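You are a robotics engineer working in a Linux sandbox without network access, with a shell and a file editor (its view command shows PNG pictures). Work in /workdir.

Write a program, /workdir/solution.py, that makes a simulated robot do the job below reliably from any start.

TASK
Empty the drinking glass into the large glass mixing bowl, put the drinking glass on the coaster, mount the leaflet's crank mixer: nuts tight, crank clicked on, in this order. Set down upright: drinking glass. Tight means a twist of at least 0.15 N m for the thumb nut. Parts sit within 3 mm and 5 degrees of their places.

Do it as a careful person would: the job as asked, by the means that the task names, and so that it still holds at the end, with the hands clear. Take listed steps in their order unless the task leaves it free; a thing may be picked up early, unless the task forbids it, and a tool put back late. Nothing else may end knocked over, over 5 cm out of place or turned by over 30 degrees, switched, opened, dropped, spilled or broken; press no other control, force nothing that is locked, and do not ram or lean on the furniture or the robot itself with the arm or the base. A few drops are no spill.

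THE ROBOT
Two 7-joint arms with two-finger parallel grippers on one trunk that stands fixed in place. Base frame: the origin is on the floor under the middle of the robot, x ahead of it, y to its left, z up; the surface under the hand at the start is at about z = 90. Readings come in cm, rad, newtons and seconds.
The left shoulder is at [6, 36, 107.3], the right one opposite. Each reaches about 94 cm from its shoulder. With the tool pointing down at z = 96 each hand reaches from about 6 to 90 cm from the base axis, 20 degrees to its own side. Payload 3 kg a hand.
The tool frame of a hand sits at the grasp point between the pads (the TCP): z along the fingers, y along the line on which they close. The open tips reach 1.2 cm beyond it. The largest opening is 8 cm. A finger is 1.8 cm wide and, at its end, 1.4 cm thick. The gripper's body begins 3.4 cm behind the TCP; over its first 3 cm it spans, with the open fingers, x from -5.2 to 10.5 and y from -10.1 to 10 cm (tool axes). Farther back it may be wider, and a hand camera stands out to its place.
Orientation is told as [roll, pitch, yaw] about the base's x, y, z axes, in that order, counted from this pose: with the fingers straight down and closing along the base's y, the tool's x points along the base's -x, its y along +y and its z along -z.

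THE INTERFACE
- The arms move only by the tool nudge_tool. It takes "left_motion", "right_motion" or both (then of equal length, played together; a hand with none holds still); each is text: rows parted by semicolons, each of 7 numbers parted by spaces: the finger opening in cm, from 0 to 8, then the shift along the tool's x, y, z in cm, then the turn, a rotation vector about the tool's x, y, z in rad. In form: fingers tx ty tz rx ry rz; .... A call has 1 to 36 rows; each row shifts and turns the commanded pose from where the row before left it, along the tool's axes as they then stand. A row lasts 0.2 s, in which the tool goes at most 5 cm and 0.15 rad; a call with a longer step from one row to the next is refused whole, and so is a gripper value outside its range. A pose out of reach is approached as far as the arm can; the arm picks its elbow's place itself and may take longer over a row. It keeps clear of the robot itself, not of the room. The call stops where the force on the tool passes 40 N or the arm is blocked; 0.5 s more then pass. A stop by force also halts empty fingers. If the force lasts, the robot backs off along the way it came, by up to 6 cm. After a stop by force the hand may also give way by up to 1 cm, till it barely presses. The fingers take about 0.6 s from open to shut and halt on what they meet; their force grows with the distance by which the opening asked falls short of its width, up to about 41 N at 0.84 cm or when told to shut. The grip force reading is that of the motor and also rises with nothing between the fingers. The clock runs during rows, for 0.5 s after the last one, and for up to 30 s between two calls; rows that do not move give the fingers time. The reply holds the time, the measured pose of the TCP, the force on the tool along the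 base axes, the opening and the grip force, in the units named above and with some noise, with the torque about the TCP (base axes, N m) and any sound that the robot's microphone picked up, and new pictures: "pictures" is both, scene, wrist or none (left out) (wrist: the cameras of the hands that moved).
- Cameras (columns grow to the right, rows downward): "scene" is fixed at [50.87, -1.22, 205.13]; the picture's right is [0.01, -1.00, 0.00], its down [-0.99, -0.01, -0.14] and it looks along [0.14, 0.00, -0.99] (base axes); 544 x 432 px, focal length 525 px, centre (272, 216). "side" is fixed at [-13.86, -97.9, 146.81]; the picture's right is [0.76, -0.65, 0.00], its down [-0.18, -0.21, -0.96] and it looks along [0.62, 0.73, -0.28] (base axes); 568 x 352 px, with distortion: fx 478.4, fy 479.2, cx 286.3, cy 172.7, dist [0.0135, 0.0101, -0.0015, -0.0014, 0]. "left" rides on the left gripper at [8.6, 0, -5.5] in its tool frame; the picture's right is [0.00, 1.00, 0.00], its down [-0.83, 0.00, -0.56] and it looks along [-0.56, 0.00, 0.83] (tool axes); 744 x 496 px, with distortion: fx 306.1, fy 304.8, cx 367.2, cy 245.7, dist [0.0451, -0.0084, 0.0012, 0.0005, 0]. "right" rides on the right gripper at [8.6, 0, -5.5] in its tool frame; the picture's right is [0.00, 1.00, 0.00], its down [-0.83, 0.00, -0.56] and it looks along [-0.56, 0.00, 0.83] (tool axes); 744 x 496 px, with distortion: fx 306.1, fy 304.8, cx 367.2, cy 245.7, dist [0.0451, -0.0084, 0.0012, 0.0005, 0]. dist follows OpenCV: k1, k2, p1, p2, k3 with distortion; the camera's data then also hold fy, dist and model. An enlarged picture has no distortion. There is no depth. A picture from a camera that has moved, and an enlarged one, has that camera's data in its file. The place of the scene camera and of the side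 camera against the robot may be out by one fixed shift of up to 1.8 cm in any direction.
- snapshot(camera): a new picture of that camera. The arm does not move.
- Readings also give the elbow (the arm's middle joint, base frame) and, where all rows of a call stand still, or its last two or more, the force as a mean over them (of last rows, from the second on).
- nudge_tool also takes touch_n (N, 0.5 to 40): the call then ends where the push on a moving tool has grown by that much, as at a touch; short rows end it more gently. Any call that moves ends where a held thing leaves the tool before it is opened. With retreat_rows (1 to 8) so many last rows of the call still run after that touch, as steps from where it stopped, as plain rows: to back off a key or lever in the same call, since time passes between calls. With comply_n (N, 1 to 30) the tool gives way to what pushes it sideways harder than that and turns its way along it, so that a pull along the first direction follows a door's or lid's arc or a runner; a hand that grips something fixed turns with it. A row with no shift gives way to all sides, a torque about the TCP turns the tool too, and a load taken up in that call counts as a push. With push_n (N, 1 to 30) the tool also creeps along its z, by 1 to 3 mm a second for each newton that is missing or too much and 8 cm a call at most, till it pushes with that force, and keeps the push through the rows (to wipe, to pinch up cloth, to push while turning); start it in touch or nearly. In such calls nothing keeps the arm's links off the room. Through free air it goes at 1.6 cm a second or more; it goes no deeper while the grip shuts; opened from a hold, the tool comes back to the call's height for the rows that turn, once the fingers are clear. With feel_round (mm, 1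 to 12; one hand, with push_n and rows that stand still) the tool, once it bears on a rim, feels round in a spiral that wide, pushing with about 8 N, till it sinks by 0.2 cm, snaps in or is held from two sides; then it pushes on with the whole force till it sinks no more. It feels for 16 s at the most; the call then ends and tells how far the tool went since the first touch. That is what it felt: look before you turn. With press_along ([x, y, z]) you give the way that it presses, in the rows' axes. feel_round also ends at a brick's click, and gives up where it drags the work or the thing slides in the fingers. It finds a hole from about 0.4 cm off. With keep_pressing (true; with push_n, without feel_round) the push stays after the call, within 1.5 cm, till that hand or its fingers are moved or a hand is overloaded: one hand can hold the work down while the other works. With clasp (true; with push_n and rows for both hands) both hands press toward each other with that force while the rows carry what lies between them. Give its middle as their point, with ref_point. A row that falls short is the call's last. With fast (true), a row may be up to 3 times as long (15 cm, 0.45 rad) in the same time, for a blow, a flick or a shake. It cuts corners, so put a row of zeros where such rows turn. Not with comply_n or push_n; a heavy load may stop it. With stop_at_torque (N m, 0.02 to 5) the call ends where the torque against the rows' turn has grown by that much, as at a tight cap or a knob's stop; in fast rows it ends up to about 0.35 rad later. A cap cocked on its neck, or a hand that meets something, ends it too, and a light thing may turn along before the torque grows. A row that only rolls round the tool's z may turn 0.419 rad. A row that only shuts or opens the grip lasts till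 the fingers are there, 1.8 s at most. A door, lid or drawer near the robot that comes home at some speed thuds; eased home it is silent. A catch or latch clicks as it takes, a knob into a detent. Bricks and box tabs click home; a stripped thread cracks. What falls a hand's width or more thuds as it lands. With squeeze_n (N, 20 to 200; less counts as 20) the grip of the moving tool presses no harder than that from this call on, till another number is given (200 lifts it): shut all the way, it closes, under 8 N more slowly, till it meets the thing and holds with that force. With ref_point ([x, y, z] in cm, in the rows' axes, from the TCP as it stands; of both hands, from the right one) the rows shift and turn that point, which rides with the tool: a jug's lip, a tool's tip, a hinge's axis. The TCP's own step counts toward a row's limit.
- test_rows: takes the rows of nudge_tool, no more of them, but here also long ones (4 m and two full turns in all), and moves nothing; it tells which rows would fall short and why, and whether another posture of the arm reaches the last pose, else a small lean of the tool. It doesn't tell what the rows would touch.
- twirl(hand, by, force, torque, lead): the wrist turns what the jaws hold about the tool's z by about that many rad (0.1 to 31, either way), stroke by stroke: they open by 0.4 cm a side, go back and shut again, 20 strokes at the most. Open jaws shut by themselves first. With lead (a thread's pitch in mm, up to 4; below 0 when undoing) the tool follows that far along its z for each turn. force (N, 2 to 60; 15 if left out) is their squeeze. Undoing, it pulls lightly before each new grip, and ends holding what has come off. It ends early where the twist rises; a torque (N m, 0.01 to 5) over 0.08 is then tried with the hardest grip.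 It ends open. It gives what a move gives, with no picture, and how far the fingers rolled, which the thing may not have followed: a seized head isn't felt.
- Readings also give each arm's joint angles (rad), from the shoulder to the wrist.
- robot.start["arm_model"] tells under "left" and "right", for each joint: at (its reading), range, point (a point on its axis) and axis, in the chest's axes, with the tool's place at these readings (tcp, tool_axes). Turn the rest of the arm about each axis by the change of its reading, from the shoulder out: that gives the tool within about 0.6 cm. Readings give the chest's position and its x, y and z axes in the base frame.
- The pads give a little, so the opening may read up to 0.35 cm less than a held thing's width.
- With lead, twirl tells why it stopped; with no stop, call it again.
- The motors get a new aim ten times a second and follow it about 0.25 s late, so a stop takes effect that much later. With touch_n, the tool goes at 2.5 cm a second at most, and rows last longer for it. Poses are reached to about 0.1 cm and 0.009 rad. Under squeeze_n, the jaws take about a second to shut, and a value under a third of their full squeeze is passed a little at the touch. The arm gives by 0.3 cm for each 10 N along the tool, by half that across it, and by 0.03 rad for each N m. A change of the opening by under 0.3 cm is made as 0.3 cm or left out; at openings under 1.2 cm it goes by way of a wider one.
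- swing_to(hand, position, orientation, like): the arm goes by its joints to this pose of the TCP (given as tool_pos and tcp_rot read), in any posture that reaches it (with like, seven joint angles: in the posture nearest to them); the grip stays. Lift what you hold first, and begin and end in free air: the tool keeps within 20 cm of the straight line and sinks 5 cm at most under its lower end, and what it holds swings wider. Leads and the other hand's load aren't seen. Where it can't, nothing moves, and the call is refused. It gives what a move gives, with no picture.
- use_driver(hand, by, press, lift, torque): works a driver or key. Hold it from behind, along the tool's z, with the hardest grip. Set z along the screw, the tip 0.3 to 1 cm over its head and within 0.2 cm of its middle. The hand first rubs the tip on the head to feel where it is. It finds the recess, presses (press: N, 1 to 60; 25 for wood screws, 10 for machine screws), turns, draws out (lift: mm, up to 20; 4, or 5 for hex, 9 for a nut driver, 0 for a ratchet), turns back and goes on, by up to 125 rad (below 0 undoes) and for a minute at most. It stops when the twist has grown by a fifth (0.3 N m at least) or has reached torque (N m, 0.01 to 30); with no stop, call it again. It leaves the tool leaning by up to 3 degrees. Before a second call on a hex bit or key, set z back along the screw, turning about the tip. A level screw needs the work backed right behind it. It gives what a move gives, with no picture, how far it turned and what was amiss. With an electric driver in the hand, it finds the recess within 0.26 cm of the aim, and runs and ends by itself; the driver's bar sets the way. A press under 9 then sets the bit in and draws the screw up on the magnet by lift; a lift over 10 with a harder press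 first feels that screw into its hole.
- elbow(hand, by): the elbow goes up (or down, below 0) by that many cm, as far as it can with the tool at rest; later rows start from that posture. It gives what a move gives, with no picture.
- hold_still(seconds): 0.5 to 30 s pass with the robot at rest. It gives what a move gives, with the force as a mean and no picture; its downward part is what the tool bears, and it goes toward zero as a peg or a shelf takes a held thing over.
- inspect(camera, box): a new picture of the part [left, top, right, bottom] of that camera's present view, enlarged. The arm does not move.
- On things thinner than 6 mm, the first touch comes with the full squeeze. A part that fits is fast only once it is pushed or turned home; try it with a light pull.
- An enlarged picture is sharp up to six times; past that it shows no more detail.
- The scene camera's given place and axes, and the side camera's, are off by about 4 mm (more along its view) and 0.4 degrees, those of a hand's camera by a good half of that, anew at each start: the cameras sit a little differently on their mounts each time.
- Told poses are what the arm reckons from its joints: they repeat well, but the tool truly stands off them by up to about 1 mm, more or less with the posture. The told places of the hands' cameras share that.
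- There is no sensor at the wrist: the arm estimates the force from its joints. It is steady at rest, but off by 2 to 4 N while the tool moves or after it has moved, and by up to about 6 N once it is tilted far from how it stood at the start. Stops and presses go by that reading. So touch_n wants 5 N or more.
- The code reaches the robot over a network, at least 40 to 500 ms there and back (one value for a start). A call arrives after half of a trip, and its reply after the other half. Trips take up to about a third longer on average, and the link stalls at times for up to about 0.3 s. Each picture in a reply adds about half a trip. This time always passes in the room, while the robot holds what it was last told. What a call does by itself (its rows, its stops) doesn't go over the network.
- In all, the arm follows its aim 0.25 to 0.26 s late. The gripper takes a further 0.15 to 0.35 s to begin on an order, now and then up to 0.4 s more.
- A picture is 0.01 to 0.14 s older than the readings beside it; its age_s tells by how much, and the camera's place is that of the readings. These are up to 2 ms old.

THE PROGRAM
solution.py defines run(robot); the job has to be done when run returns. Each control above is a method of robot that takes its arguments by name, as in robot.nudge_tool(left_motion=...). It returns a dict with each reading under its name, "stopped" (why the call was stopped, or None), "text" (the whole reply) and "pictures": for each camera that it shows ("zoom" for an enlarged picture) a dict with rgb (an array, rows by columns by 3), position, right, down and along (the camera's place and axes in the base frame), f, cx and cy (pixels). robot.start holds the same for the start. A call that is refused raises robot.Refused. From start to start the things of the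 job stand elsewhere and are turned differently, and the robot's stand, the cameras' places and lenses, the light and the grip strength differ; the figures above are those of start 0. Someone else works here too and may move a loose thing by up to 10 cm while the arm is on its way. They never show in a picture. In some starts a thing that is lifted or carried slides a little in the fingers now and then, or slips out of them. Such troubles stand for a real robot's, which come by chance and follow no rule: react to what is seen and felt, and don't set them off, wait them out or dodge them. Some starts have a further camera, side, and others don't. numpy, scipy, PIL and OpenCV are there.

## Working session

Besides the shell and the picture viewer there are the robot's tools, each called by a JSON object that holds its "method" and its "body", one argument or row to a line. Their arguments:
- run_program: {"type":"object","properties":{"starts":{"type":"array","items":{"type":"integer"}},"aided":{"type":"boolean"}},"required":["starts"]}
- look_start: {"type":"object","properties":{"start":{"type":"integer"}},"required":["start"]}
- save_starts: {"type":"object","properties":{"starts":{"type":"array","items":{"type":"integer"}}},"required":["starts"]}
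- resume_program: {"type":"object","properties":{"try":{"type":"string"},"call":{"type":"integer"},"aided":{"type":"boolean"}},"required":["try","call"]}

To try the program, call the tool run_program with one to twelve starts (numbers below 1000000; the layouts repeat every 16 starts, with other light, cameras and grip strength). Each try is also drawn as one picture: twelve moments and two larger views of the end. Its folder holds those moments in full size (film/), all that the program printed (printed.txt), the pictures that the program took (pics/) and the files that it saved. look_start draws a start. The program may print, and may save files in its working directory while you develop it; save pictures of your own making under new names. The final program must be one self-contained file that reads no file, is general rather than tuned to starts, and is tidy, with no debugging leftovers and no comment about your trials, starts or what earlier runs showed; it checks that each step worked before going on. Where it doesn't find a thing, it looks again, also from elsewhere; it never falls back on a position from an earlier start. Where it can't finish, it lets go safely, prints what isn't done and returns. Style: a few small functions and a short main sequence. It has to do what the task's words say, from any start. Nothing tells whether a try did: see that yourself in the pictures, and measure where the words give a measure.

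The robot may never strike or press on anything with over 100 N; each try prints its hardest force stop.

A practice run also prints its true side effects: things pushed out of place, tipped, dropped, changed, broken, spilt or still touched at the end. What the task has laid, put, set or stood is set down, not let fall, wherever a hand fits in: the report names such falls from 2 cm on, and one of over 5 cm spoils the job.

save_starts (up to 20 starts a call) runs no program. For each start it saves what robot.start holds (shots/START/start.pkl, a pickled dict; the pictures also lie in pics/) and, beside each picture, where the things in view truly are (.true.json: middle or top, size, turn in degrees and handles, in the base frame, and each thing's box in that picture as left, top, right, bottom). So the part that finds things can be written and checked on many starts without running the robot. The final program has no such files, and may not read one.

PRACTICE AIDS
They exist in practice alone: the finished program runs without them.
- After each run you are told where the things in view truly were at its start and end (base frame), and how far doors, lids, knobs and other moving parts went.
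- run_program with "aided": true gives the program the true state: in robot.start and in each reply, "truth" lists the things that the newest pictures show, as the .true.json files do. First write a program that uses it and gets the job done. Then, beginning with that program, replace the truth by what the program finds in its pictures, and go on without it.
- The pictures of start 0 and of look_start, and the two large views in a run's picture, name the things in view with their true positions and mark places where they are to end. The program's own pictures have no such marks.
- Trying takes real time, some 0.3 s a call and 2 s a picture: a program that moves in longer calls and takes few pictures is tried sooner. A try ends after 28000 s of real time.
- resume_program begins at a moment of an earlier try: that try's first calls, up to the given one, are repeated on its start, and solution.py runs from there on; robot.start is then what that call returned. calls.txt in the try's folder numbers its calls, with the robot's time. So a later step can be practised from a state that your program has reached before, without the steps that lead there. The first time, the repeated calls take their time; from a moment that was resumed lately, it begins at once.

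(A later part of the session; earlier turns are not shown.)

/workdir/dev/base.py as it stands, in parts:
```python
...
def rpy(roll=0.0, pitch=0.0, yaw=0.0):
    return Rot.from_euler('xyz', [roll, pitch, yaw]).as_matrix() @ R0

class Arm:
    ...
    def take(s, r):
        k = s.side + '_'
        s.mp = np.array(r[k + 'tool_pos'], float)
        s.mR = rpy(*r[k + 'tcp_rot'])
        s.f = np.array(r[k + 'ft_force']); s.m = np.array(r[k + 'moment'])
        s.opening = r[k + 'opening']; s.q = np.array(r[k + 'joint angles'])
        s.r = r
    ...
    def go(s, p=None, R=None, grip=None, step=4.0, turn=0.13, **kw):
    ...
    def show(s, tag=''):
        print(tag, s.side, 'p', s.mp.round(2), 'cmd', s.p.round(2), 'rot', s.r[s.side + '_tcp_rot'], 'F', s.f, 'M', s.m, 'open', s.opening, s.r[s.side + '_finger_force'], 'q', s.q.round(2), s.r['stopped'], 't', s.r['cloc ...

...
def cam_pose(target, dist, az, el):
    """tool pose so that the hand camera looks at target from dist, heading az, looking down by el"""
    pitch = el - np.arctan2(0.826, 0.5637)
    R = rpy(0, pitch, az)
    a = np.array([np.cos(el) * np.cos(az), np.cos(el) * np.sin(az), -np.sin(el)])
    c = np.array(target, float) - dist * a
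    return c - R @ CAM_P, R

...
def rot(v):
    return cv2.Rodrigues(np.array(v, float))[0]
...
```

```bash
cd /workdir; cat > dev/t2.py <<'E'
def run(robot):
    D = np.radians
    A = {h: Arm(robot, h) for h in ('left', 'right')}
    L, a = A['left'], A['right']
    T = {}
    def note(r):
        for t in r.get('truth', []):
            if 'centre' in t: T[t['name']] = t
    L.go([35, 45, 130], rpy()); a.go([35, -45, 130], rpy())
    note(robot.snapshot(camera='scene'))
    g = np.array(T['drinking glass']['centre']); b = np.array(T['large glass mixing bowl']['centre']); c = np.array(T['coaster']['centre'])
    hd = D(120); lean = D(0)
    R = rpy(0, -lean, hd)
    u = np.array([np.cos(hd), np.sin(hd), 0])
    P = np.array([g[0], g[1], 100.8 - 2.8])
    a.go([50, -30, 120], R)
    a.go(P - 2.8 * u + [0, 0, 12]); a.show('above')
    r = a.go(P - 2.8 * u, step=1.5, touch_n=6, pictures='wrist'); a.show('down')
    r = a.go(P, step=0.5, touch_n=6, pictures='wrist'); a.show('in')
    a.go(grip=0, squeeze_n=40); a.show('shut')
    r = robot.hold_still(seconds=1); a.take(r); a.show('still')
    r = a.go(P + [0, 0, 14], step=1.5, pictures='both'); a.show('lift'); note(r); print(T['drinking glass'])
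    r = robot.hold_still(seconds=1); a.take(r); a.show('still')
    p, Rc = cam_pose(b + [0, 0, 10], 38, D(-110), D(25))
    L.go([*p[:2], 130], Rc); L.go(p); L.show('L')
    hd = D(150)
    u = np.array([np.cos(hd), np.sin(hd), 0]); w = np.array([-u[1], u[0], 0])
    R1 = rpy(0, -lean, hd)
    off = -4.1 * u + [0, 0, -2.8]
    def pose(t, z):
        Q = rot(w * D(t))
        return np.array([b[0], b[1], z]) - 3 * u + Q @ off, Q @ R1
    a.go(*pose(0, 113), step=2, turn=0.08)
    for t, z in ((20, 111), (35, 109), (45, 107.5), (55, 106), (65, 105), (75, 105), (85, 105), (95, 105), (105, 105)):
        a.go(*pose(t, z), step=1, turn=0.03)
        r = robot.snapshot(camera='left'); note(r)
        r = robot.hold_still(seconds=1); a.take(r); print(t, a.f, a.m, a.opening, T['drinking glass']['tilt'], a.q.round(2), (a.mp - a.p).round(1))
    robot.snapshot(camera='right')
    for t, z in ((85, 105), (65, 105), (45, 107.5), (20, 111), (0, 113)):
        a.go(*pose(t, z), step=2, turn=0.1)
    r = robot.snapshot(camera='left'); note(r); print(T['drinking glass'])
    P = np.array([c[0], c[1], 101.4 - 2.8])
    a.go([*P[:2], 110], R)
    a.go(P + [0, 0, 1])
    a.go(P - [0, 0, 1], step=0.2, touch_n=6); a.show('set')
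    a.go(grip=8)
    a.go(a.p + 2.8 * a.R[:, 0], step=0.5)
    a.go(a.p + [0, 0, 15], step=2, pictures='both')
E
cat dev/base.py dev/t2.py > solution.py
```

```text
(no output)
```

{"method": "run_program", "body": {
  "starts": [12],
  "aided": true
}}

```text
start 12: the program crashed; ended at 5 s after 3 calls; force stops 0; side effects: none; picture: runs/007_start12/film.png
truly, at the start (base frame, cm): drinking glass middle [69.5, -13.2, 95.4], turned 164.0 degrees; large glass mixing bowl middle [65.0, 5.0, 95.2], turned -90.0 degrees; coaster top [69.0, -29.1, 90.5], turned -107.0 degrees; mixer bridge middle [59.0, 36.5, 93.3], turned 0.0 degrees; beater middle [68.9, 24.8, 97.4], turned -90.0 degrees; beater middle [75.7, 24.8, 97.4], turned -90.0 degrees; gearbox middle [56.0, 22.7, 93.1], turned -162.0 degrees; thumb nut middle [48.7, -16.0, 91.6], turned -90.0 degrees; thumb nut middle [47.4, -24.4, 91.6], turned 55.0 degrees; crank middle [54.7, -20.6, 92.0], turned 174.0 degrees; mixer board middle [62.5, 31.0, 95.6], turned -90.0 degrees; crank board middle [52.2, -19.5, 90.8], turned -90.0 degrees
truly, at the end (base frame, cm): drinking glass middle [69.5, -13.2, 95.4], turned 164.0 degrees; large glass mixing bowl middle [65.0, 5.0, 95.2], turned -90.0 degrees; coaster top [69.0, -29.1, 90.5], turned -107.0 degrees; mixer bridge middle [59.0, 36.5, 93.3], turned 0.0 degrees; beater middle [68.9, 24.8, 97.4], turned -90.0 degrees; beater middle [75.7, 24.8, 97.4], turned -90.0 degrees; gearbox middle [56.0, 22.7, 93.1], turned -162.0 degrees; thumb nut middle [48.7, -16.0, 91.6], turned -90.0 degrees; thumb nut middle [47.4, -24.4, 91.6], turned 55.0 degrees; crank middle [54.7, -20.6, 92.0], turned 174.0 degrees; glass flour bowl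 middle [59.0, -41.5, 94.5], turned -70.0 degrees; balloon whisk middle [62.8, 47.5, 92.2], turned 4.0 degrees
Traceback (most recent call last):
  File "solution.py", line 146, in run
    g = np.array(T['drinking glass']['centre']); b = np.array(T['large glass mixing bowl']['centre']); c = np.array(T['coaster']['centre'])
                                                                                                                    ~^^^^^^^^^^^
KeyError: 'coaster'
```

```bash
cd /workdir; python3 - <<'E'
s=open('dev/t2.py').read()
s=s.replace("if 'centre' in t: T[t['name']] = t","T[t['name']] = {**t, 'centre': t.get('centre', t.get('top'))}")
open('dev/t2.py','w').write(s)
E
cat dev/base.py dev/t2.py > solution.py
```

```text
(no output)
```

{"method": "run_program", "body": {
  "starts": [12],
  "aided": true
}}

```text
start 12: the program ran to its end; ended at 89 s after 54 calls; force stops 0; side effects: none; picture: runs/008_start12/film.png
truly, at the start (base frame, cm): drinking glass middle [69.5, -13.2, 95.4], turned 164.0 degrees; large glass mixing bowl middle [65.0, 5.0, 95.2], turned -90.0 degrees; coaster top [69.0, -29.1, 90.5], turned -107.0 degrees; mixer bridge middle [59.0, 36.5, 93.3], turned 0.0 degrees; beater middle [68.9, 24.8, 97.4], turned -90.0 degrees; beater middle [75.7, 24.8, 97.4], turned -90.0 degrees; gearbox middle [56.0, 22.7, 93.1], turned -162.0 degrees; thumb nut middle [48.7, -16.0, 91.6], turned -90.0 degrees; thumb nut middle [47.4, -24.4, 91.6], turned 55.0 degrees; crank middle [54.7, -20.6, 92.0], turned 174.0 degrees; mixer board middle [62.5, 31.0, 95.6], turned -90.0 degrees; crank board middle [52.2, -19.5, 90.8], turned -90.0 degrees
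truly, at the end (base frame, cm): drinking glass middle [68.8, -28.9, 96.0], turned 167.0 degrees; large glass mixing bowl middle [65.0, 5.0, 95.2], turned -90.0 degrees; coaster top [69.0, -29.1, 90.5], turned -107.0 degrees; mixer bridge middle [59.0, 36.5, 93.3], turned 0.0 degrees; beater middle [68.9, 24.8, 97.4], turned -90.0 degrees; beater middle [75.7, 24.8, 97.4], turned -90.0 degrees; gearbox middle [56.0, 22.7, 93.1], turned -162.0 degrees; thumb nut middle [48.7, -16.0, 91.6], turned -90.0 degrees; thumb nut middle [47.4, -24.4, 91.6], turned 55.0 degrees; crank middle [54.7, -20.6, 92.0], turned 174.0 degrees; coaster middle [69.0, -29.1, 90.3], turned -107.0 degrees; glass flour bowl middle [59.1, -41.7, 94.5], turned -73.0 degrees; glass potato bowl middle [88.5, -38.0, 94.5], turned -40.0 degrees; little glass dish middle [73.8, -51.5, 92.3], turned -90.0 degrees; crank board middle [52.2, -19.5, 90.8], turned -90.0 degrees; mixer board middle [62.5, 31.0, 95.6], turned -90.0 degrees
3 0.05 0.12] open 7.74 36.8 q [ 0.68  0.5  -0.4   1.65  0.22  1.03 -1.88] None t 19.6
still right p [ 69.43 -13.17  97.92] cmd [ 69.5 -13.2  98. ] rot [0.002, 0.0, 2.096] F [ 2.5 -1.1  0. ] M [0.03 0.07 0.11] open 7.74 36.9 q [ 0.68  0.5  -0.4   1.65  0.22  1.03 -1.88] None t 21.3
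lift right p [ 69.4  -13.18 111.95] cmd [ 69.5 -13.2 112. ] rot [0.002, 0.002, 2.096] F [-0.9  0.3 -3.2] M [-0.15 -0.13  0.04] open 7.74 37.2 q [ 0.65  0.4  -0.39  1.43  0.15  1.34 -1.84] None t 23.9
{'name': 'drinking glass', 'centre': [69.3, -13.1, 109.4], 'size': [8.2, 8.2, 10.8], 'yaw': 167.0, 'tilt': 0, 'foot_top_z': [104.0, 114.9]}
still right p [ 69.39 -13.16 111.92] cmd [ 69.5 -13.2 112. ] rot [0.002, 0.002, 2.096] F [-0.6  0.2 -3.5] M [-0.12 -0.14  0.02] open 7.74 36.9 q [ 0.65  0.4  -0.39  1.43  0.15  1.34 -1.84] None t 25.7
L left p [ 73.34  27.81 120.91] cmd [ 73.29  27.78 120.92] rot [-0.03, -0.503, -1.78] F [ 0.7  0.5 -1.3] M [-0.34  0.1  -0.12] open 8.0 0.1 q [ 0.22  0.58 -0.44  0.97  0.71  1.82 -1.84] None t 31.5
20 [ 0.5 -1.1 -2.8] [ 0.03 -0.05  0.02] 7.74 20 [ 0.84  0.6  -0.37  1.24 -0.1   1.16 -2.04] [-0.1  0.  -0.1]
35 [ 3.1 -1.4 -1.1] [ 0.39  0.24 -0.15] 7.74 35 [ 0.98  0.56 -0.48  1.42 -0.36  0.96 -1.85] [-0.1  0.  -0.1]
45 [ 0.8 -0.9 -2.5] [ 0.22  0.03 -0.04] 7.74 45 [ 1.08  0.56 -0.56  1.5  -0.55  0.87 -1.68] [-0.1  0.  -0. ]
55 [ 2.6 -1.8 -2.3] [ 0.33  0.02 -0.12] 7.73 55 [ 1.18  0.59 -0.66  1.56 -0.75  0.83 -1.49] [-0.2  0.  -0.1]
65 [ 1.8 -0.9 -1.3] [ 0.27  0.08 -0.38] 7.73 65 [ 1.27  0.63 -0.75  1.6  -0.92  0.82 -1.32] [-0.1  0.  -0. ]
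75 [ 2.4 -1.5 -1.1] [ 0.35  0.01 -0.17] 7.73 75 [ 1.38  0.7  -0.86  1.62 -1.06  0.84 -1.17] [-0.1  0.1 -0. ]
85 [ 4.9 -0.8  0. ] [ 0.25 -0.08 -0.58] 7.73 85 [ 1.46  0.76 -0.93  1.63 -1.18  0.9  -1.03] [-0.2  0.  -0. ]
95 [ 2.1 -0.1 -1.6] [ 0.36 -0.23 -0.48] 7.73 95 [ 1.52  0.84 -0.99  1.64 -1.28  0.98 -0.91] [-0.1  0.  -0.1]
105 [ 2.8 -0.7 -1.1] [ 0.15 -0.33 -0.61] 7.73 104 [ 1.56  0.93 -1.03  1.64 -1.35  1.06 -0.82] [-0.1  0.1 -0.1]
{'name': 'drinking glass', 'centre': [70.8, 1.5, 107.7], 'size': [8.2, 8.2, 10.8], 'yaw': -162.0, 'tilt': 1, 'foot_top_z': [102.2, 113.2]}
set right p [ 68.97 -29.09  98.53] cmd [ 68.97 -29.09  98.53] rot [-0.002, 0.002, 2.096] F [0.  0.  1.2] M [ 0.12 -0.17  0.1 ] open 7.73 36.8 q [ 0.49  0.37 -0.42  1.84  0.18  0.97 -2.1 ] stopped in row 7 (right hand): the force on the tool changed by as much as was asked; the commanded pose now lies on the row's line, as far along as the tool got t 83.0
```

```bash
cd /workdir; head -c 1500 runs/008_start12/printed.txt; ls runs/008_start12/pics | grep png | tr '\n' ' '; cat dev/mont.py
```

```text
above right p [ 70.81 -15.6  109.88] cmd [ 70.9  -15.62 110.  ] rot [0.002, 0.0, 2.096] F [-1.7 -0.6  0.1] M [ 0.06 -0.31 -0.08] open 8.0 0.0 q [ 0.64  0.44 -0.43  1.44  0.18  1.31 -1.89] None t 10.6
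down right p [ 70.78 -15.63  97.92] cmd [ 70.9  -15.62  98.  ] rot [-0.002, 0.0, 2.096] F [ 0.5 -1.3  3.3] M [ 0.21 -0.14  0.22] open 8.0 0.2 q [ 0.62  0.51 -0.37  1.63  0.21  1.04 -1.92] None t 16.1
in right p [ 69.44 -13.25  97.89] cmd [ 69.5 -13.2  98. ] rot [0.0, 0.0, 2.096] F [ 0.4 -0.7  1.3] M [ 0.07 -0.17 -0.02] open 8.0 0.0 q [ 0.68  0.5  -0.4   1.66  0.22  1.03 -1.88] None t 18.0
shut right p [ 69.43 -13.17  97.92] cmd [ 69.5 -13.2  98. ] rot [0.002, 0.0, 2.096] F [ 2.5 -1.  -0.1] M [0.03 0.05 0.12] open 7.74 36.8 q [ 0.68  0.5  -0.4   1.65  0.22  1.03 -1.88] None t 19.6
still right p [ 69.43 -13.17  97.92] cmd [ 69.5 -13.2  98. ] rot [0.002, 0.0, 2.096] F [ 2.5 -1.1  0. ] M [0.03 0.07 0.11] open 7.74 36.9 q [ 0.68  0.5  -0.4   1.65  0.22  1.03 -1.88] None t 21.3
lift right p [ 69.4  -13.18 111.95] cmd [ 69.5 -13.2 112. ] rot [0.002, 0.002, 2.096] F [-0.9  0.3 -3.2] M [-0.15 -0.13  0.04] open 7.74 37.2 q [ 0.65  0.4  -0.39  1.43  0.15  1.34 -1.84] None t 23.9
{'name': 'drinking glass', 'centre': [69.3, -13.1, 109.4], 'size': [8.2, 8.2, 10.8], 'yaw': 167.0, 'tilt': 0, 'foot_top_z': [104.0, 114.9]}
still right p [ 69.39 -13.16 111.92] cmd [ 69.5 -13.2 112. ] rot [0.002, 0.002, 2.096] F [-0.6  0.2 -3.5] M [-0.12 -0.14  0.02] open 7.74 36.9 q [ 0.65  0.4  -0.39  1.43  0.15  000_left.png 000_right.png 000_scene.png 000_side.png 003_scene.png 007_right.png 009_right.png 013_right.png 013_scene.png 021_left.png 024_left.png 028_left.png 032_left.png 035_left.png 039_left.png 043_left.png 046_left.png 050_left.png 052_right.png 060_left.png 067_right.png 067_scene.png import sys,glob
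from PIL import Image, ImageDraw
# usage: mont.py out cols scale rot files...
out,cols,sc,rot=sys.argv[1],int(sys.argv[2]),float(sys.argv[3]),int(sys.argv[4])
fs=sys.argv[5:]
ims=[Image.open(f).convert('RGB') for f in fs]
ims=[im.resize((int(im.width*sc),int(im.height*sc)),Image.LANCZOS).rotate(rot) for im in ims]
w=max(i.width for i in ims);h=max(i.height for i in ims)
W=Image.new('RGB',(w*cols,h*((len(ims)+cols-1)//cols)))
for i,(im,f) in enumerate(zip(ims,fs)):
    ImageDraw.Draw(im).text((3,3),'/'.join(f.split('/')[-3::2]) if f.count('/')>=2 else f,fill=(255,255,0))
    W.paste(im,((i%cols)*w,(i//cols)*h))
W.save(out)
```

View /workdir/runs/008_start12/film.png

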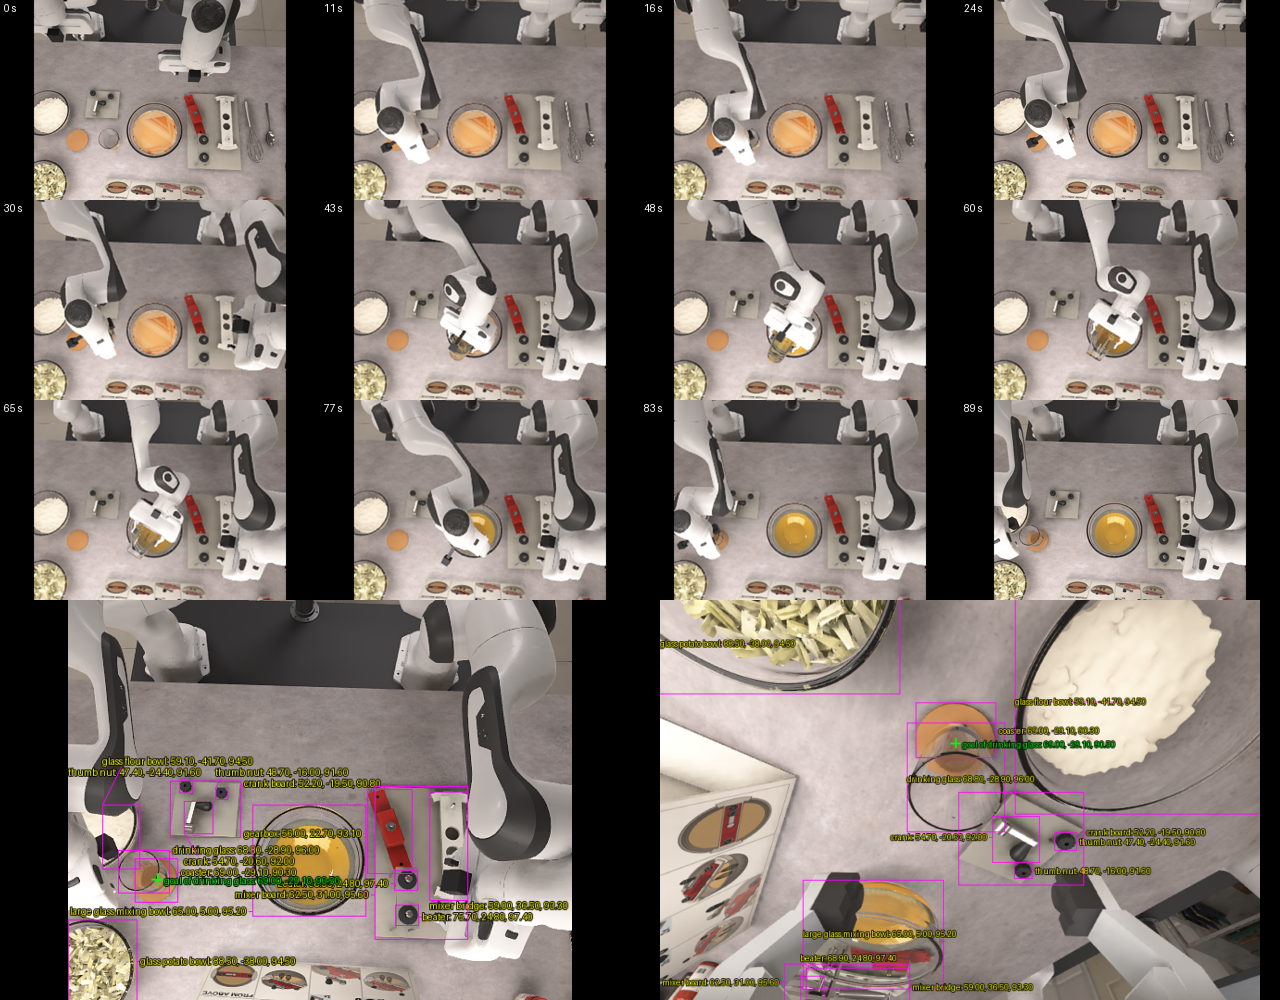

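```bash
cd /workdir; python3 dev/mont.py pics/m.png 3 0.6 180 runs/008_start12/pics/0{24,28,32,35,39,43,46,50}_left.png runs/008_start12/pics/052_right.png runs/008_start12/pics/0{07,09,13}_right.png; tail -n 15 runs/008_start12/calls.txt | cut -c1-200
```

```text
40 67.3 s snapshot
41 69.0 s hold_still
42 69.1 s snapshot
43 70.7 s nudge_tool
44 72.2 s nudge_tool
45 73.6 s nudge_tool
46 75.4 s nudge_tool
47 77.0 s nudge_tool
48 77.1 s snapshot
49 79.6 s nudge_tool
50 80.8 s nudge_tool
51 83.0 s nudge_tool
52 84.4 s nudge_tool
53 86.2 s nudge_tool
54 88.4 s nudge_tool
```

View /workdir/pics/m.png

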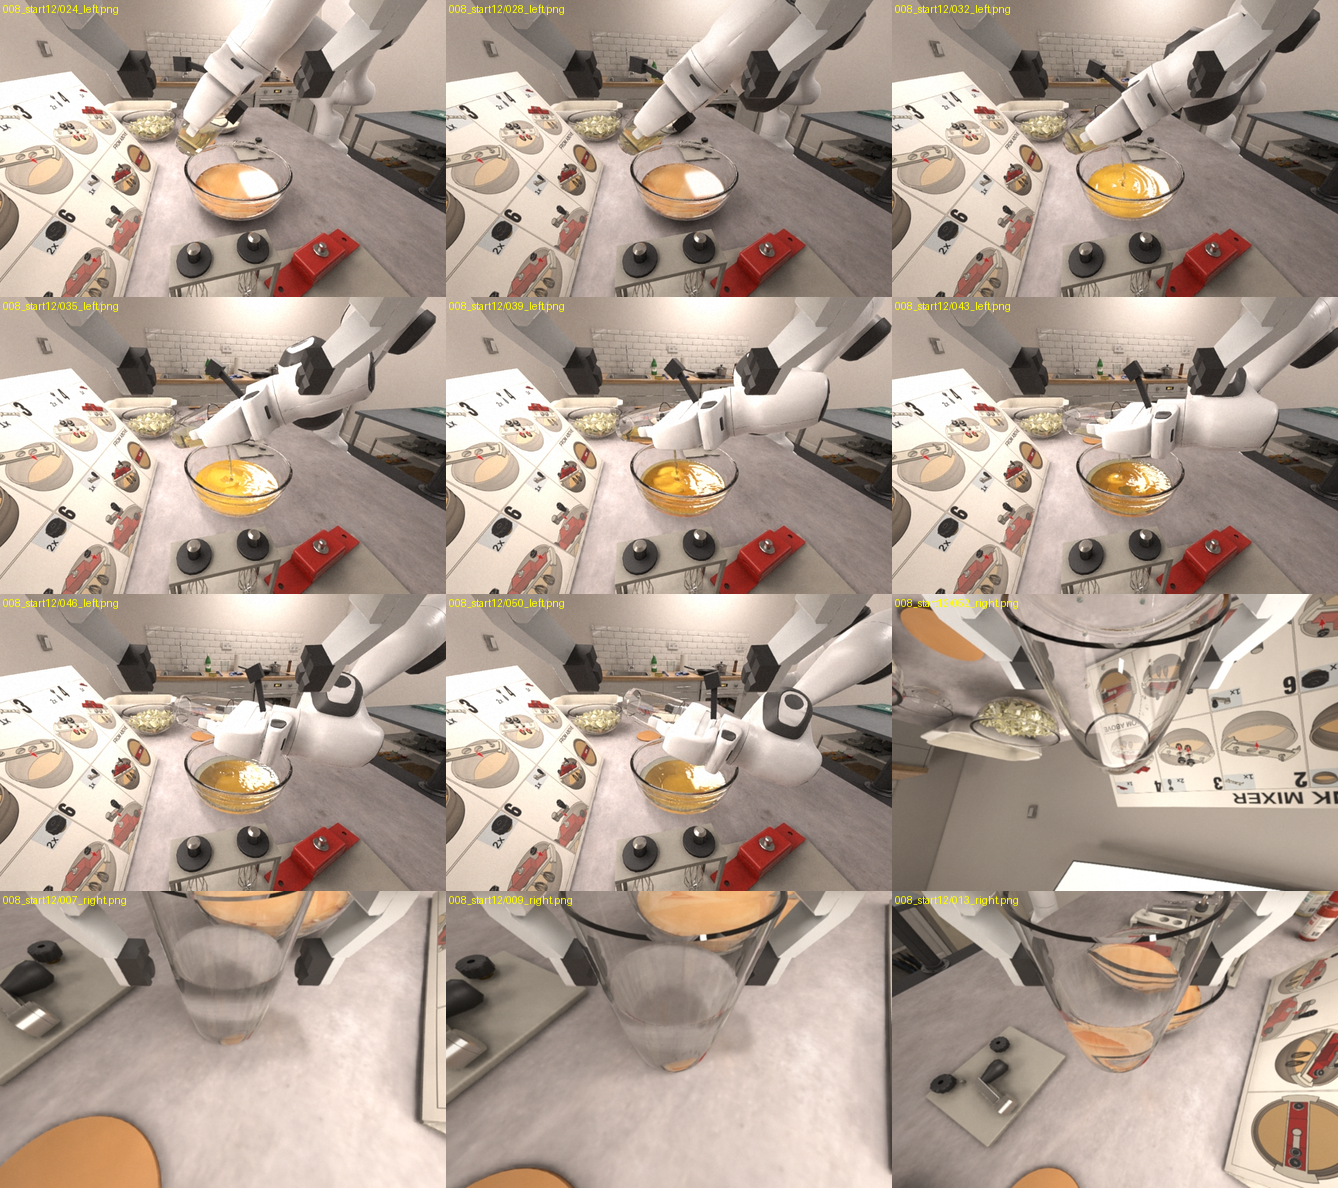

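```bash
cd /workdir; cat > dev/t3.py <<'E'
def run(robot):
    D = np.radians
    A = {h: Arm(robot, h) for h in ('left', 'right')}
    a, Rr = A['left'], A['right']
    T = {}
    def note(r, *names):
        T.update({t['name']: [] for t in r.get('truth', [])})
        for t in r.get('truth', []):
            T[t['name']].append({**t, 'centre': t.get('centre', t.get('top'))})
        for n in names:
            print('   ', n, [(t['centre'], t['yaw'], t['tilt'], t['foot_top_z']) for t in T.get(n, [])])
    def show(tag):
        print(tag, a.mp.round(2), 'F', a.f, 'M', a.m, 'op', a.opening, (a.r['stopped'] or '')[:60], a.r.get('sound', ''))
    Rr.go([*Rr.p[:2], 125]); Rr.go([35, -45, 130], rpy())
    a.go([*a.p[:2], 130]); a.go([35, 45, 130], rpy())
    note(robot.snapshot(camera='scene'))
    b = np.array(T['large glass mixing bowl'][0]['centre'])
    t = T['mixer bridge'][0]; c = np.array(t['centre'])
    beaters = [np.array(t['centre']) for t in T['beater']]
    gb = T['gearbox'][0]
    R = rpy(0, 0, D(t['yaw']))
    a.go([*c[:2], 105], R, pictures='wrist')
    a.go([*c[:2], 92.7], step=2); show('bridge down')
    a.go(grip=0, pictures='wrist'); show('shut')
    a.go([*c[:2], 112], step=2)
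    R = rpy(0, 0, D(-90))
    r = a.go([*b[:2], 112], R, pictures='wrist'); note(r, 'mixer bridge')
    r = a.go([*b[:2], 103], step=2, pictures='wrist')
    r = a.go([*b[:2], 100], step=0.15, touch_n=7, pictures='wrist'); show('set'); note(r, 'mixer bridge', 'large glass mixing bowl'); print(r['text'])
    a.go(grip=7)
    r = a.go([*b[:2], 115], step=2, pictures='wrist'); note(r, 'mixer bridge', 'large glass mixing bowl')
    for c, s in zip(beaters, (-1, 1)):
        a.go([*c[:2], 118], rpy(0, 0, D(-90)), grip=4)
        a.go([*c[:2], 102.9], step=2)
        a.go(grip=0, pictures='wrist'); show('beater shut')
        r = a.go([*c[:2], 116], step=1, touch_n=10, pictures='wrist'); show('up'); note(r, 'beater')
        h = b + [0, 2.15 * s, 0]
        r = a.go([*h[:2], 116], rpy(0, 0, D(-90 + 45 * s)))
        r = a.go([*h[:2], 113.5], pictures='wrist')
        r = a.go([*h[:2], 101], step=0.4, touch_n=7, pictures='wrist'); show('in'); note(r, 'beater')
        a.go(grip=3)
        r = a.go([*h[:2], 118], step=2, pictures='wrist'); note(r, 'beater')
    c = np.array(gb['centre'])
    a.go([*c[:2], 118], rpy(0, 0, D(gb['yaw'] + 180)), grip=6.5)
    a.go([*c[:2], 93.0], step=2); show('gb down')
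    a.go(grip=0, pictures='wrist'); show('shut')
    a.go([*c[:2], 112], step=2)
    r = a.go([*b[:2], 112], rpy(0, 0, D(-90)), pictures='wrist'); note(r, 'gearbox', 'mixer bridge')
    r = a.go([*b[:2], 107.3], step=2, pictures='wrist')
    r = a.go([*b[:2], 102], step=0.15, touch_n=7, pictures='wrist'); show('set'); note(r, 'gearbox', 'mixer bridge')
    a.go(grip=6)
    r = a.go([*b[:2], 118], step=2, pictures='wrist'); note(r, 'gearbox', 'mixer bridge', 'beater')
E
cat dev/base.py dev/t3.py > solution.py
```

```text
(no output)
```

{"method": "resume_program", "body": {
  "try": "008_start12",
  "call": 54,
  "aided": true
}}

```text
start 12: the program ran to its end; ended at 193 s after 41 calls; force stops 1, the hardest at 45 N; side effects: none; picture: runs/009_start12/film.png
truly, at the start (base frame, cm): drinking glass middle [69.5, -13.2, 95.4], turned 164.0 degrees; large glass mixing bowl middle [65.0, 5.0, 95.2], turned -90.0 degrees; coaster top [69.0, -29.1, 90.5], turned -107.0 degrees; mixer bridge middle [59.0, 36.5, 93.3], turned 0.0 degrees; beater middle [68.9, 24.8, 97.4], turned -90.0 degrees; beater middle [75.7, 24.8, 97.4], turned -90.0 degrees; gearbox middle [56.0, 22.7, 93.1], turned -162.0 degrees; thumb nut middle [48.7, -16.0, 91.6], turned -90.0 degrees; thumb nut middle [47.4, -24.4, 91.6], turned 55.0 degrees; crank middle [54.7, -20.6, 92.0], turned 174.0 degrees; mixer board middle [62.5, 31.0, 95.6], turned -90.0 degrees; crank board middle [52.2, -19.5, 90.8], turned -90.0 degrees
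truly, at the end (base frame, cm): drinking glass middle [68.8, -28.9, 96.0], turned 167.0 degrees; large glass mixing bowl middle [64.9, 4.4, 95.2], turned -93.0 degrees; coaster top [69.0, -29.1, 90.5], turned -107.0 degrees; mixer bridge middle [63.6, 0.6, 99.0], turned -113.0 degrees; beater middle [63.3, -0.5, 96.4], turned -158.0 degrees; beater middle [71.1, 17.5, 98.8], turned -71.0 degrees; gearbox middle [50.8, 20.4, 93.1], turned -178.0 degrees; thumb nut middle [48.7, -16.0, 91.6], turned -90.0 degrees; thumb nut middle [47.4, -24.4, 91.6], turned 55.0 degrees; crank middle [54.7, -20.6, 92.0], turned 174.0 degrees; mixer board middle [59.2, 26.5, 95.6], turned -106.0 degrees; mixer leaflet middle [94.9, 5.9, 103.3], turned -92.0 degrees; crank board middle [52.2, -19.5, 90.8], turned -90.0 degrees; glass flour bowl middle [59.1, -41.7, 94.5], turned -73.0 degrees; coaster middle [69.0, -29.1, 90.3], turned -107.0 degrees
w: [-9.7, -40.5, 135.6]
left joints allow a turn about the tool's z of: [2.967, -3.316]
chest position: [0.01, 0.0, 107.32]
chest axes: [[1.0, 0.0, 0.0], [0.0, 1.0, 0.0], [0.0, 0.0, 1.0]]
stopped in row 17 (left hand): the force on the tool changed by as much as was asked; the commanded pose now lies on the row's line, as far along as the tool got
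    mixer bridge [([65.0, 4.9, 101.7], -90.0, 0, [99.1, 104.2])]
    large glass mixing bowl [([65.0, 5.0, 95.2], -90.0, 0, [90.0, 100.3])]
beater shut [ 68.82  24.76 103.15] F [0.6 0.  5.5] M [-0.06  0.13 -0.03] op 1.26  
up [ 68.81  24.85 116.01] F [ 0.8  0.4 -1.8] M [ 0.02 -0.07 -0.19] op 1.26  
    beater [([68.8, 24.9, 110.2], -103.0, 0, [104.3, 116.1]), ([75.7, 24.8, 97.4], -90.0, 0, [91.4, 103.3])]
in [ 65.01   2.81 103.33] F [ 1.9  0.2 -0.7] M [-0.22  0.16  0.03] op 1.26 stopped in row 29 (left hand): the force on the tool changed 
    beater [([65.1, 2.9, 97.5], -148.0, 0, [91.6, 103.5]), ([75.7, 24.8, 97.4], -90.0, 0, [91.4, 103.3])]
    beater [([65.1, 2.9, 97.5], -148.0, 0, [91.6, 103.5]), ([75.7, 24.8, 97.4], -90.0, 0, [91.4, 103.3])]
beater shut [ 75.66  24.8  102.84] F [ 1.6  0.3 -1.2] M [-0.2   0.23  0.03] op 3.55  
up [ 75.7   24.76 103.22] F [-1.3  1.5  6.3] M [-0.17  0.14 -0.12] op 1.26 stopped in row 1 (left hand): the force on the tool changed  
    beater [([65.1, 2.9, 97.5], -148.0, 0, [91.6, 103.5]), ([75.7, 24.8, 97.4], -75.0, 0, [91.4, 103.3])]
in [ 65.04   7.29 100.96] F [ 0.9  0.1 -1.1] M [-0.04  0.07  0.09] op 0.0  
    beater [([62.9, 0.3, 96.4], -161.0, 12, [90.0, 102.7]), ([71.1, 17.5, 98.8], -71.0, 0, [92.8, 104.7])]
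    beater [([62.9, 0.3, 96.4], -161.0, 12, [90.0, 102.7]), ([71.1, 17.5, 98.8], -71.0, 0, [92.8, 104.7])]
gb down [56.44 23.01 95.58] F [ 1.8 -0.7 -1.5] M [0.08 0.12 0.19] op 6.5 stopped in row 13 (left hand): the force on the tool passed  
shut [56.37 23.07 95.7 ] F [ 0.5  0.1 -0.5] M [ 0.08 -0.04  0.03] op 0.0  
    gearbox [([50.8, 20.4, 93.1], -178.0, 0, [90.8, 95.5])]
    mixer bridge [([63.6, 0.5, 99.0], -113.0, 23, [91.8, 106.1])]
set [ 65.19   4.98 101.53] F [ 1.9  1.2 -0.6] M [-0.18  0.28 -0.01] op 0.0  
    gearbox [([50.8, 20.4, 93.1], -178.0, 0, [90.8, 95.5])]
    mixer bridge [([63.6, 0.5, 99.0], -113.0, 23, [91.8, 106.1])]
    gearbox [([50.8, 20.4, 93.1], -178.0, 0, [90.8, 95.5])]
    mixer bridge [([63.6, 0.6, 99.0], -113.0, 23, [91.8, 106.1])]
    beater [([63.3, -0.5, 96.4], -158.0, 11, [90.1, 102.7]), ([71.1, 17.5, 98.8], -71.0, 0, [92.8, 104.7])]
```

```bash
cd /workdir; head -n 8 runs/009_start12/printed.txt | cut -c1-250; ls runs/009_start12/pics | grep png | tr '\n' ' '; python3 dev/mont.py pics/m.png 3 0.6 180 $(ls runs/009_start12/pics/*_left.png | sed -n 2,13p)
```

```text
bridge down [58.93 36.51 92.66] F [0.9 0.2 0.2] M [-0.08  0.06  0.08] op 8.0  
shut [58.94 36.51 92.67] F [-0.7  0.3  0.8] M [-0.13 -0.21 -0.03] op 4.78  
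    mixer bridge [([65.0, 5.0, 112.6], -90.0, 0, [110.0, 115.2])]
set [ 64.96   5.   101.03] F [-0.1  0.5  1.7] M [0.23 0.12 0.28] op 4.78 stopped in row 17 (left hand): the force on the tool changed 
    mixer bridge [([65.0, 4.9, 101.7], -90.0, 0, [99.1, 104.2])]
    large glass mixing bowl [([65.0, 5.0, 95.2], -90.0, 0, [90.0, 100.3])]
clock: 117.8
left_tool_pos: [64.96, 5.0, 101.03]
068_right.png 068_scene.png 075_scene.png 076_left.png 078_left.png 081_left.png 083_left.png 084_left.png 087_left.png 091_left.png 092_left.png 095_left.png 096_left.png 099_left.png 103_left.png 104_left.png 106_left.png 107_left.png 110_left.png 114_left.png 116_left.png 117_left.png 118_left.png 121_left.png 
```

View /workdir/pics/m.png

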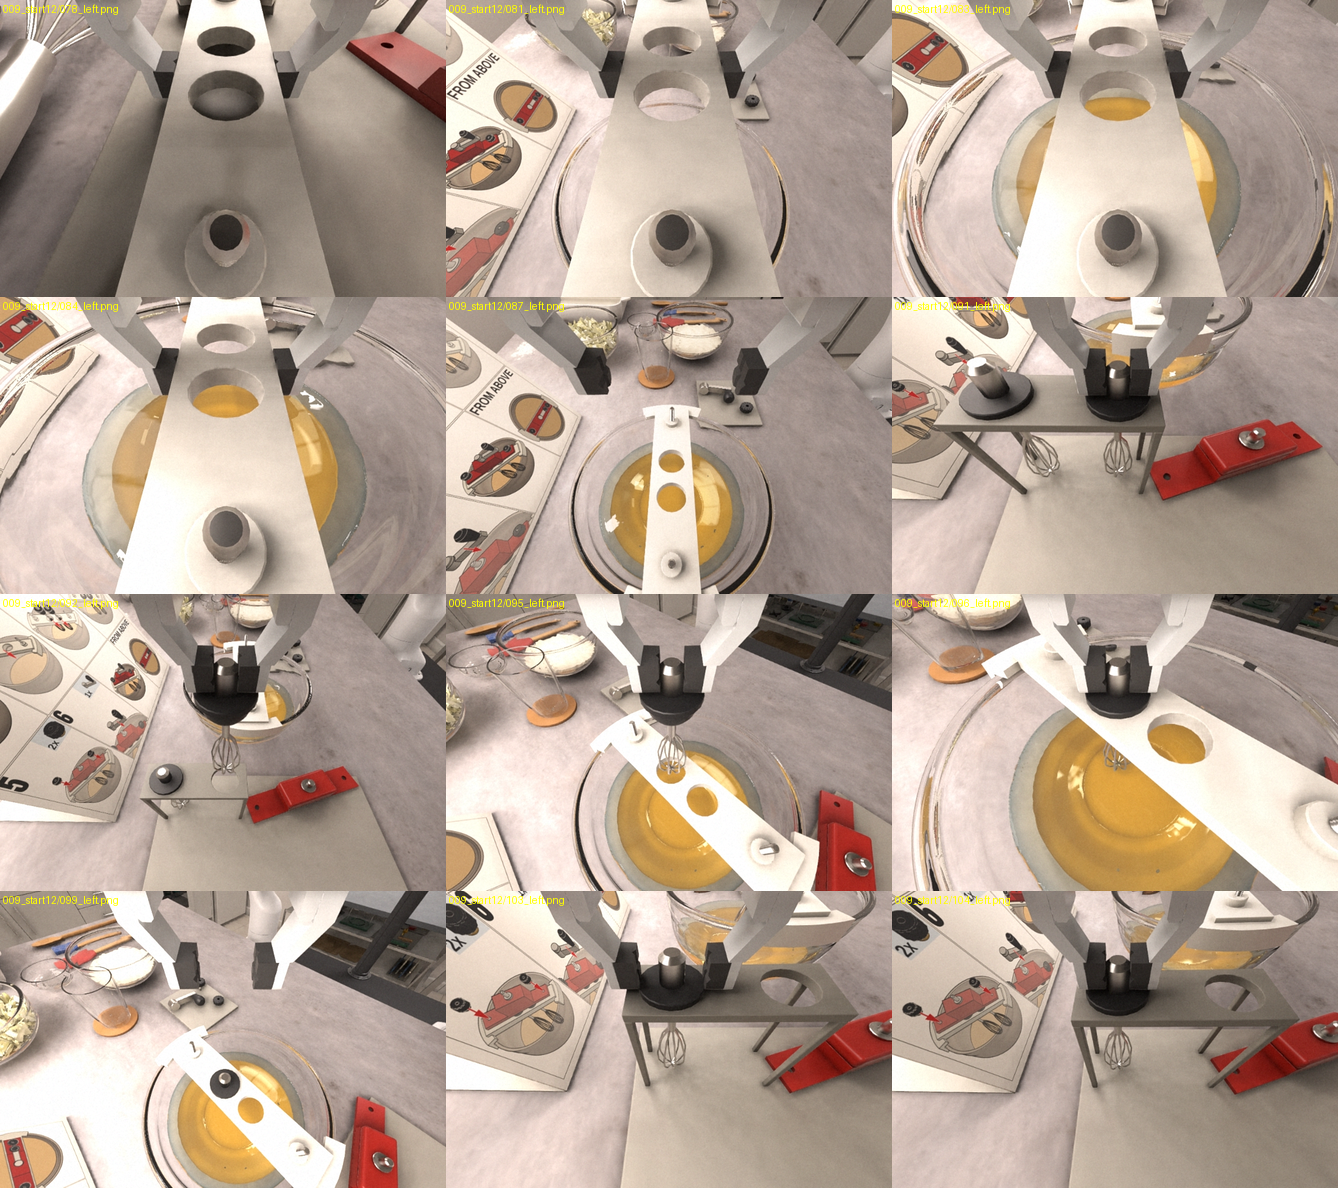

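```bash
cd /workdir; python3 - <<'E'
s=open('dev/t3.py').read()
s=s.replace("102.9], step=2","103.3], step=2").replace("step=1, touch_n=10, pictures='wrist')","step=1, pictures='wrist')").replace("; print(r['text'])","")
s+='''
    a.go([*a.p[:2], 125]); a.go([35, 45, 130], rpy())
    note(robot.snapshot(camera='scene'))
    nuts = [np.array(t['centre']) for t in T['thumb nut']]
    g = T['gearbox'][0]; gc = np.array(g['centre'])
    a = Rr
    for c, s in zip(nuts, (1, -1)):
        a.go([*c[:2], 112], rpy(), grip=4.5)
        a.go([*c[:2], 92.25], step=2); show('nut down')
        a.go(grip=0, pictures='wrist'); show('shut')
        a.go([*c[:2], 112], step=2)
        h = gc + [0, 8.2 * s, 0]
        r = a.go([*h[:2], 112], rpy(), pictures='wrist'); note(r, 'thumb nut')
        r = a.go([*h[:2], 106.3], step=2, pictures='wrist')
        r = a.go([*h[:2], 103], step=0.1, touch_n=6, pictures='wrist'); show('set'); note(r, 'thumb nut')
        for k in range(5):
            r = robot.twirl(hand='right', by=31, force=15, torque=0.25, lead=1.0); a.take(r); a.p, a.R = a.mp.copy(), a.mR.copy(); a.grip = a.opening
            show('twirl'); print([l for l in r['text'].split('\\n') if not l.startswith(('left', 'right', 'chest'))])
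            note(robot.snapshot(camera='right'), 'thumb nut')
            if r['stopped']: break
        a.go(grip=4.5)
        a.go([*h[:2], 112], step=2, pictures='wrist')
'''
open('dev/t3.py','w').write(s)
E
cat dev/base.py dev/t3.py > solution.py
```

```text
(no output)
```

{"method": "resume_program", "body": {
  "try": "008_start12",
  "call": 54,
  "aided": true
}}

```text
start 12: the program ran to its end; ended at 272 s after 66 calls; force stops 1, the hardest at 47 N; side effects: none; picture: runs/010_start12/film.png
truly, at the start (base frame, cm): drinking glass middle [69.5, -13.2, 95.4], turned 164.0 degrees; large glass mixing bowl middle [65.0, 5.0, 95.2], turned -90.0 degrees; coaster top [69.0, -29.1, 90.5], turned -107.0 degrees; mixer bridge middle [59.0, 36.5, 93.3], turned 0.0 degrees; beater middle [68.9, 24.8, 97.4], turned -90.0 degrees; beater middle [75.7, 24.8, 97.4], turned -90.0 degrees; gearbox middle [56.0, 22.7, 93.1], turned -162.0 degrees; thumb nut middle [48.7, -16.0, 91.6], turned -90.0 degrees; thumb nut middle [47.4, -24.4, 91.6], turned 55.0 degrees; crank middle [54.7, -20.6, 92.0], turned 174.0 degrees; mixer board middle [62.5, 31.0, 95.6], turned -90.0 degrees; crank board middle [52.2, -19.5, 90.8], turned -90.0 degrees
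truly, at the end (base frame, cm): drinking glass middle [68.8, -28.9, 96.0], turned 167.0 degrees; large glass mixing bowl middle [65.1, 4.8, 95.2], turned -91.0 degrees; coaster top [69.0, -29.1, 90.5], turned -107.0 degrees; mixer bridge middle [64.9, 4.7, 101.7], turned -82.0 degrees; beater middle [64.5, 2.4, 98.0], turned -100.0 degrees; beater middle [64.3, 7.0, 97.7], turned -48.0 degrees; gearbox middle [68.2, 9.1, 94.6], turned 75.0 degrees; thumb nut middle [64.6, 5.2, 91.9], turned -149.0 degrees; thumb nut middle [64.9, -2.3, 102.7], turned 3.0 degrees; crank middle [54.7, -20.6, 92.0], turned 174.0 degrees; crank board middle [52.2, -19.6, 90.8], turned -90.0 degrees; mixer leaflet middle [94.9, 5.9, 103.3], turned -92.0 degrees; coaster middle [69.0, -29.1, 90.3], turned -107.0 degrees; mixer board middle [62.5, 31.0, 95.6], turned -90.0 degrees; glass flour bowl middle [59.1, -41.7, 94.5], turned -73.0 degrees; balloon whisk middle [62.8, 47.5, 92.2], turned 4.0 degrees
M [-0.48  0.    0.09] op 6.48 stopped in row 13 (left hand): the force on the tool passed  
shut [56.41 23.05 95.98] F [1.  1.8 4.8] M [-0.65 -0.04  0.07] op 0.94  
    gearbox [([65.3, 5.3, 108.5], 92.0, 3, [105.7, 111.4])]
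    mixer bridge [([65.0, 4.8, 101.7], -90.0, 0, [99.1, 104.2])]
set [ 65.08   5.04 108.9 ] F [ 1.2  0.4 -0.6] M [-0.06 -0.02  0.09] op 0.93 stopped in row 5 (left hand): the force on the tool changed  
    gearbox [([65.1, 5.6, 106.5], 93.0, 1, [104.1, 108.9])]
    mixer bridge [([65.0, 4.8, 101.6], -90.0, 0, [99.1, 104.2])]
    gearbox [([65.0, 5.5, 106.5], 93.0, 0, [104.2, 108.9])]
    mixer bridge [([65.0, 4.8, 101.6], -90.0, 0, [99.1, 104.2])]
    beater [([65.1, 2.6, 97.5], -138.0, 0, [91.6, 103.5]), ([65.0, 7.1, 97.5], -48.0, 0, [91.6, 103.5])]
nut down [ 48.72 -16.03  92.29] F [-2.2  0.4  1.5] M [ 0.05 -0.34  0.13] op 4.5  
shut [ 48.73 -16.02  92.26] F [-2.2  0.1  1.7] M [ 0.04 -0.33  0.1 ] op 2.62  
    thumb nut [([64.4, 12.8, 111.4], -90.0, 0, [110.6, 112.2]), ([47.4, -24.5, 91.6], 55.0, 0, [90.8, 92.4])]
set [ 64.99  13.64 106.04] F [-0.2  0.6  1.9] M [-0.06 -0.16  0.14] op 2.62 stopped in row 9 (right hand): the force on the tool changed 
    thumb nut [([65.0, 13.6, 105.5], -90.0, 0, [104.6, 106.3]), ([47.4, -24.5, 91.6], 55.0, 0, [90.8, 92.4])]
twirl [ 64.99  13.62 105.71] F [-0.2  0.4  1.6] M [-0.06 -0.23  0.01] op 0.0 the grip shut on nothing 
['clock: 227.3', 'stops so far: 1, the hardest at 47 N', 'fingers rolled: 1.047', 'strokes: 1', 'stopped: the grip shut on nothing']
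    thumb nut [([64.7, 5.2, 91.9], -148.0, 90, [90.4, 93.4]), ([47.4, -24.5, 91.6], 55.0, 0, [90.8, 92.4])]
nut down [ 47.4  -24.34  92.13] F [0.  0.5 0.9] M [ 0.11 -0.19  0.03] op 4.45  
shut [ 47.37 -24.33  92.09] F [0.6 0.6 0.2] M [ 0.06 -0.19  0.  ] op 2.61  
    thumb nut [([64.7, 5.2, 91.9], -149.0, 90, [90.4, 93.4]), ([65.0, -2.7, 111.5], 55.0, 0, [110.7, 112.3])]
set [ 65.    -2.68 105.4 ] F [-0.6  0.4  3. ] M [-0.04 -0.12  0.11] op 2.61 stopped in row 11 (right hand): the force on the tool change 
    thumb nut [([64.7, 5.2, 91.9], -149.0, 90, [90.4, 93.4]), ([65.0, -2.8, 105.0], 55.0, 0, [104.2, 105.8])]
twirl [ 64.93  -2.62 105.2 ] F [0.9 0.3 0. ] M [0.13 0.11 0.16] op 0.0 the grip shut on nothing 
['clock: 268.6', 'stops so far: 1, the hardest at 47 N', 'fingers rolled: 1.047', 'strokes: 1', 'stopped: the grip shut on nothing']
    thumb nut [([64.6, 5.2, 91.9], -149.0, 90, [90.3, 93.5]), ([64.8, -2.2, 102.7], 3.0, 90, [100.7, 104.6])]
```

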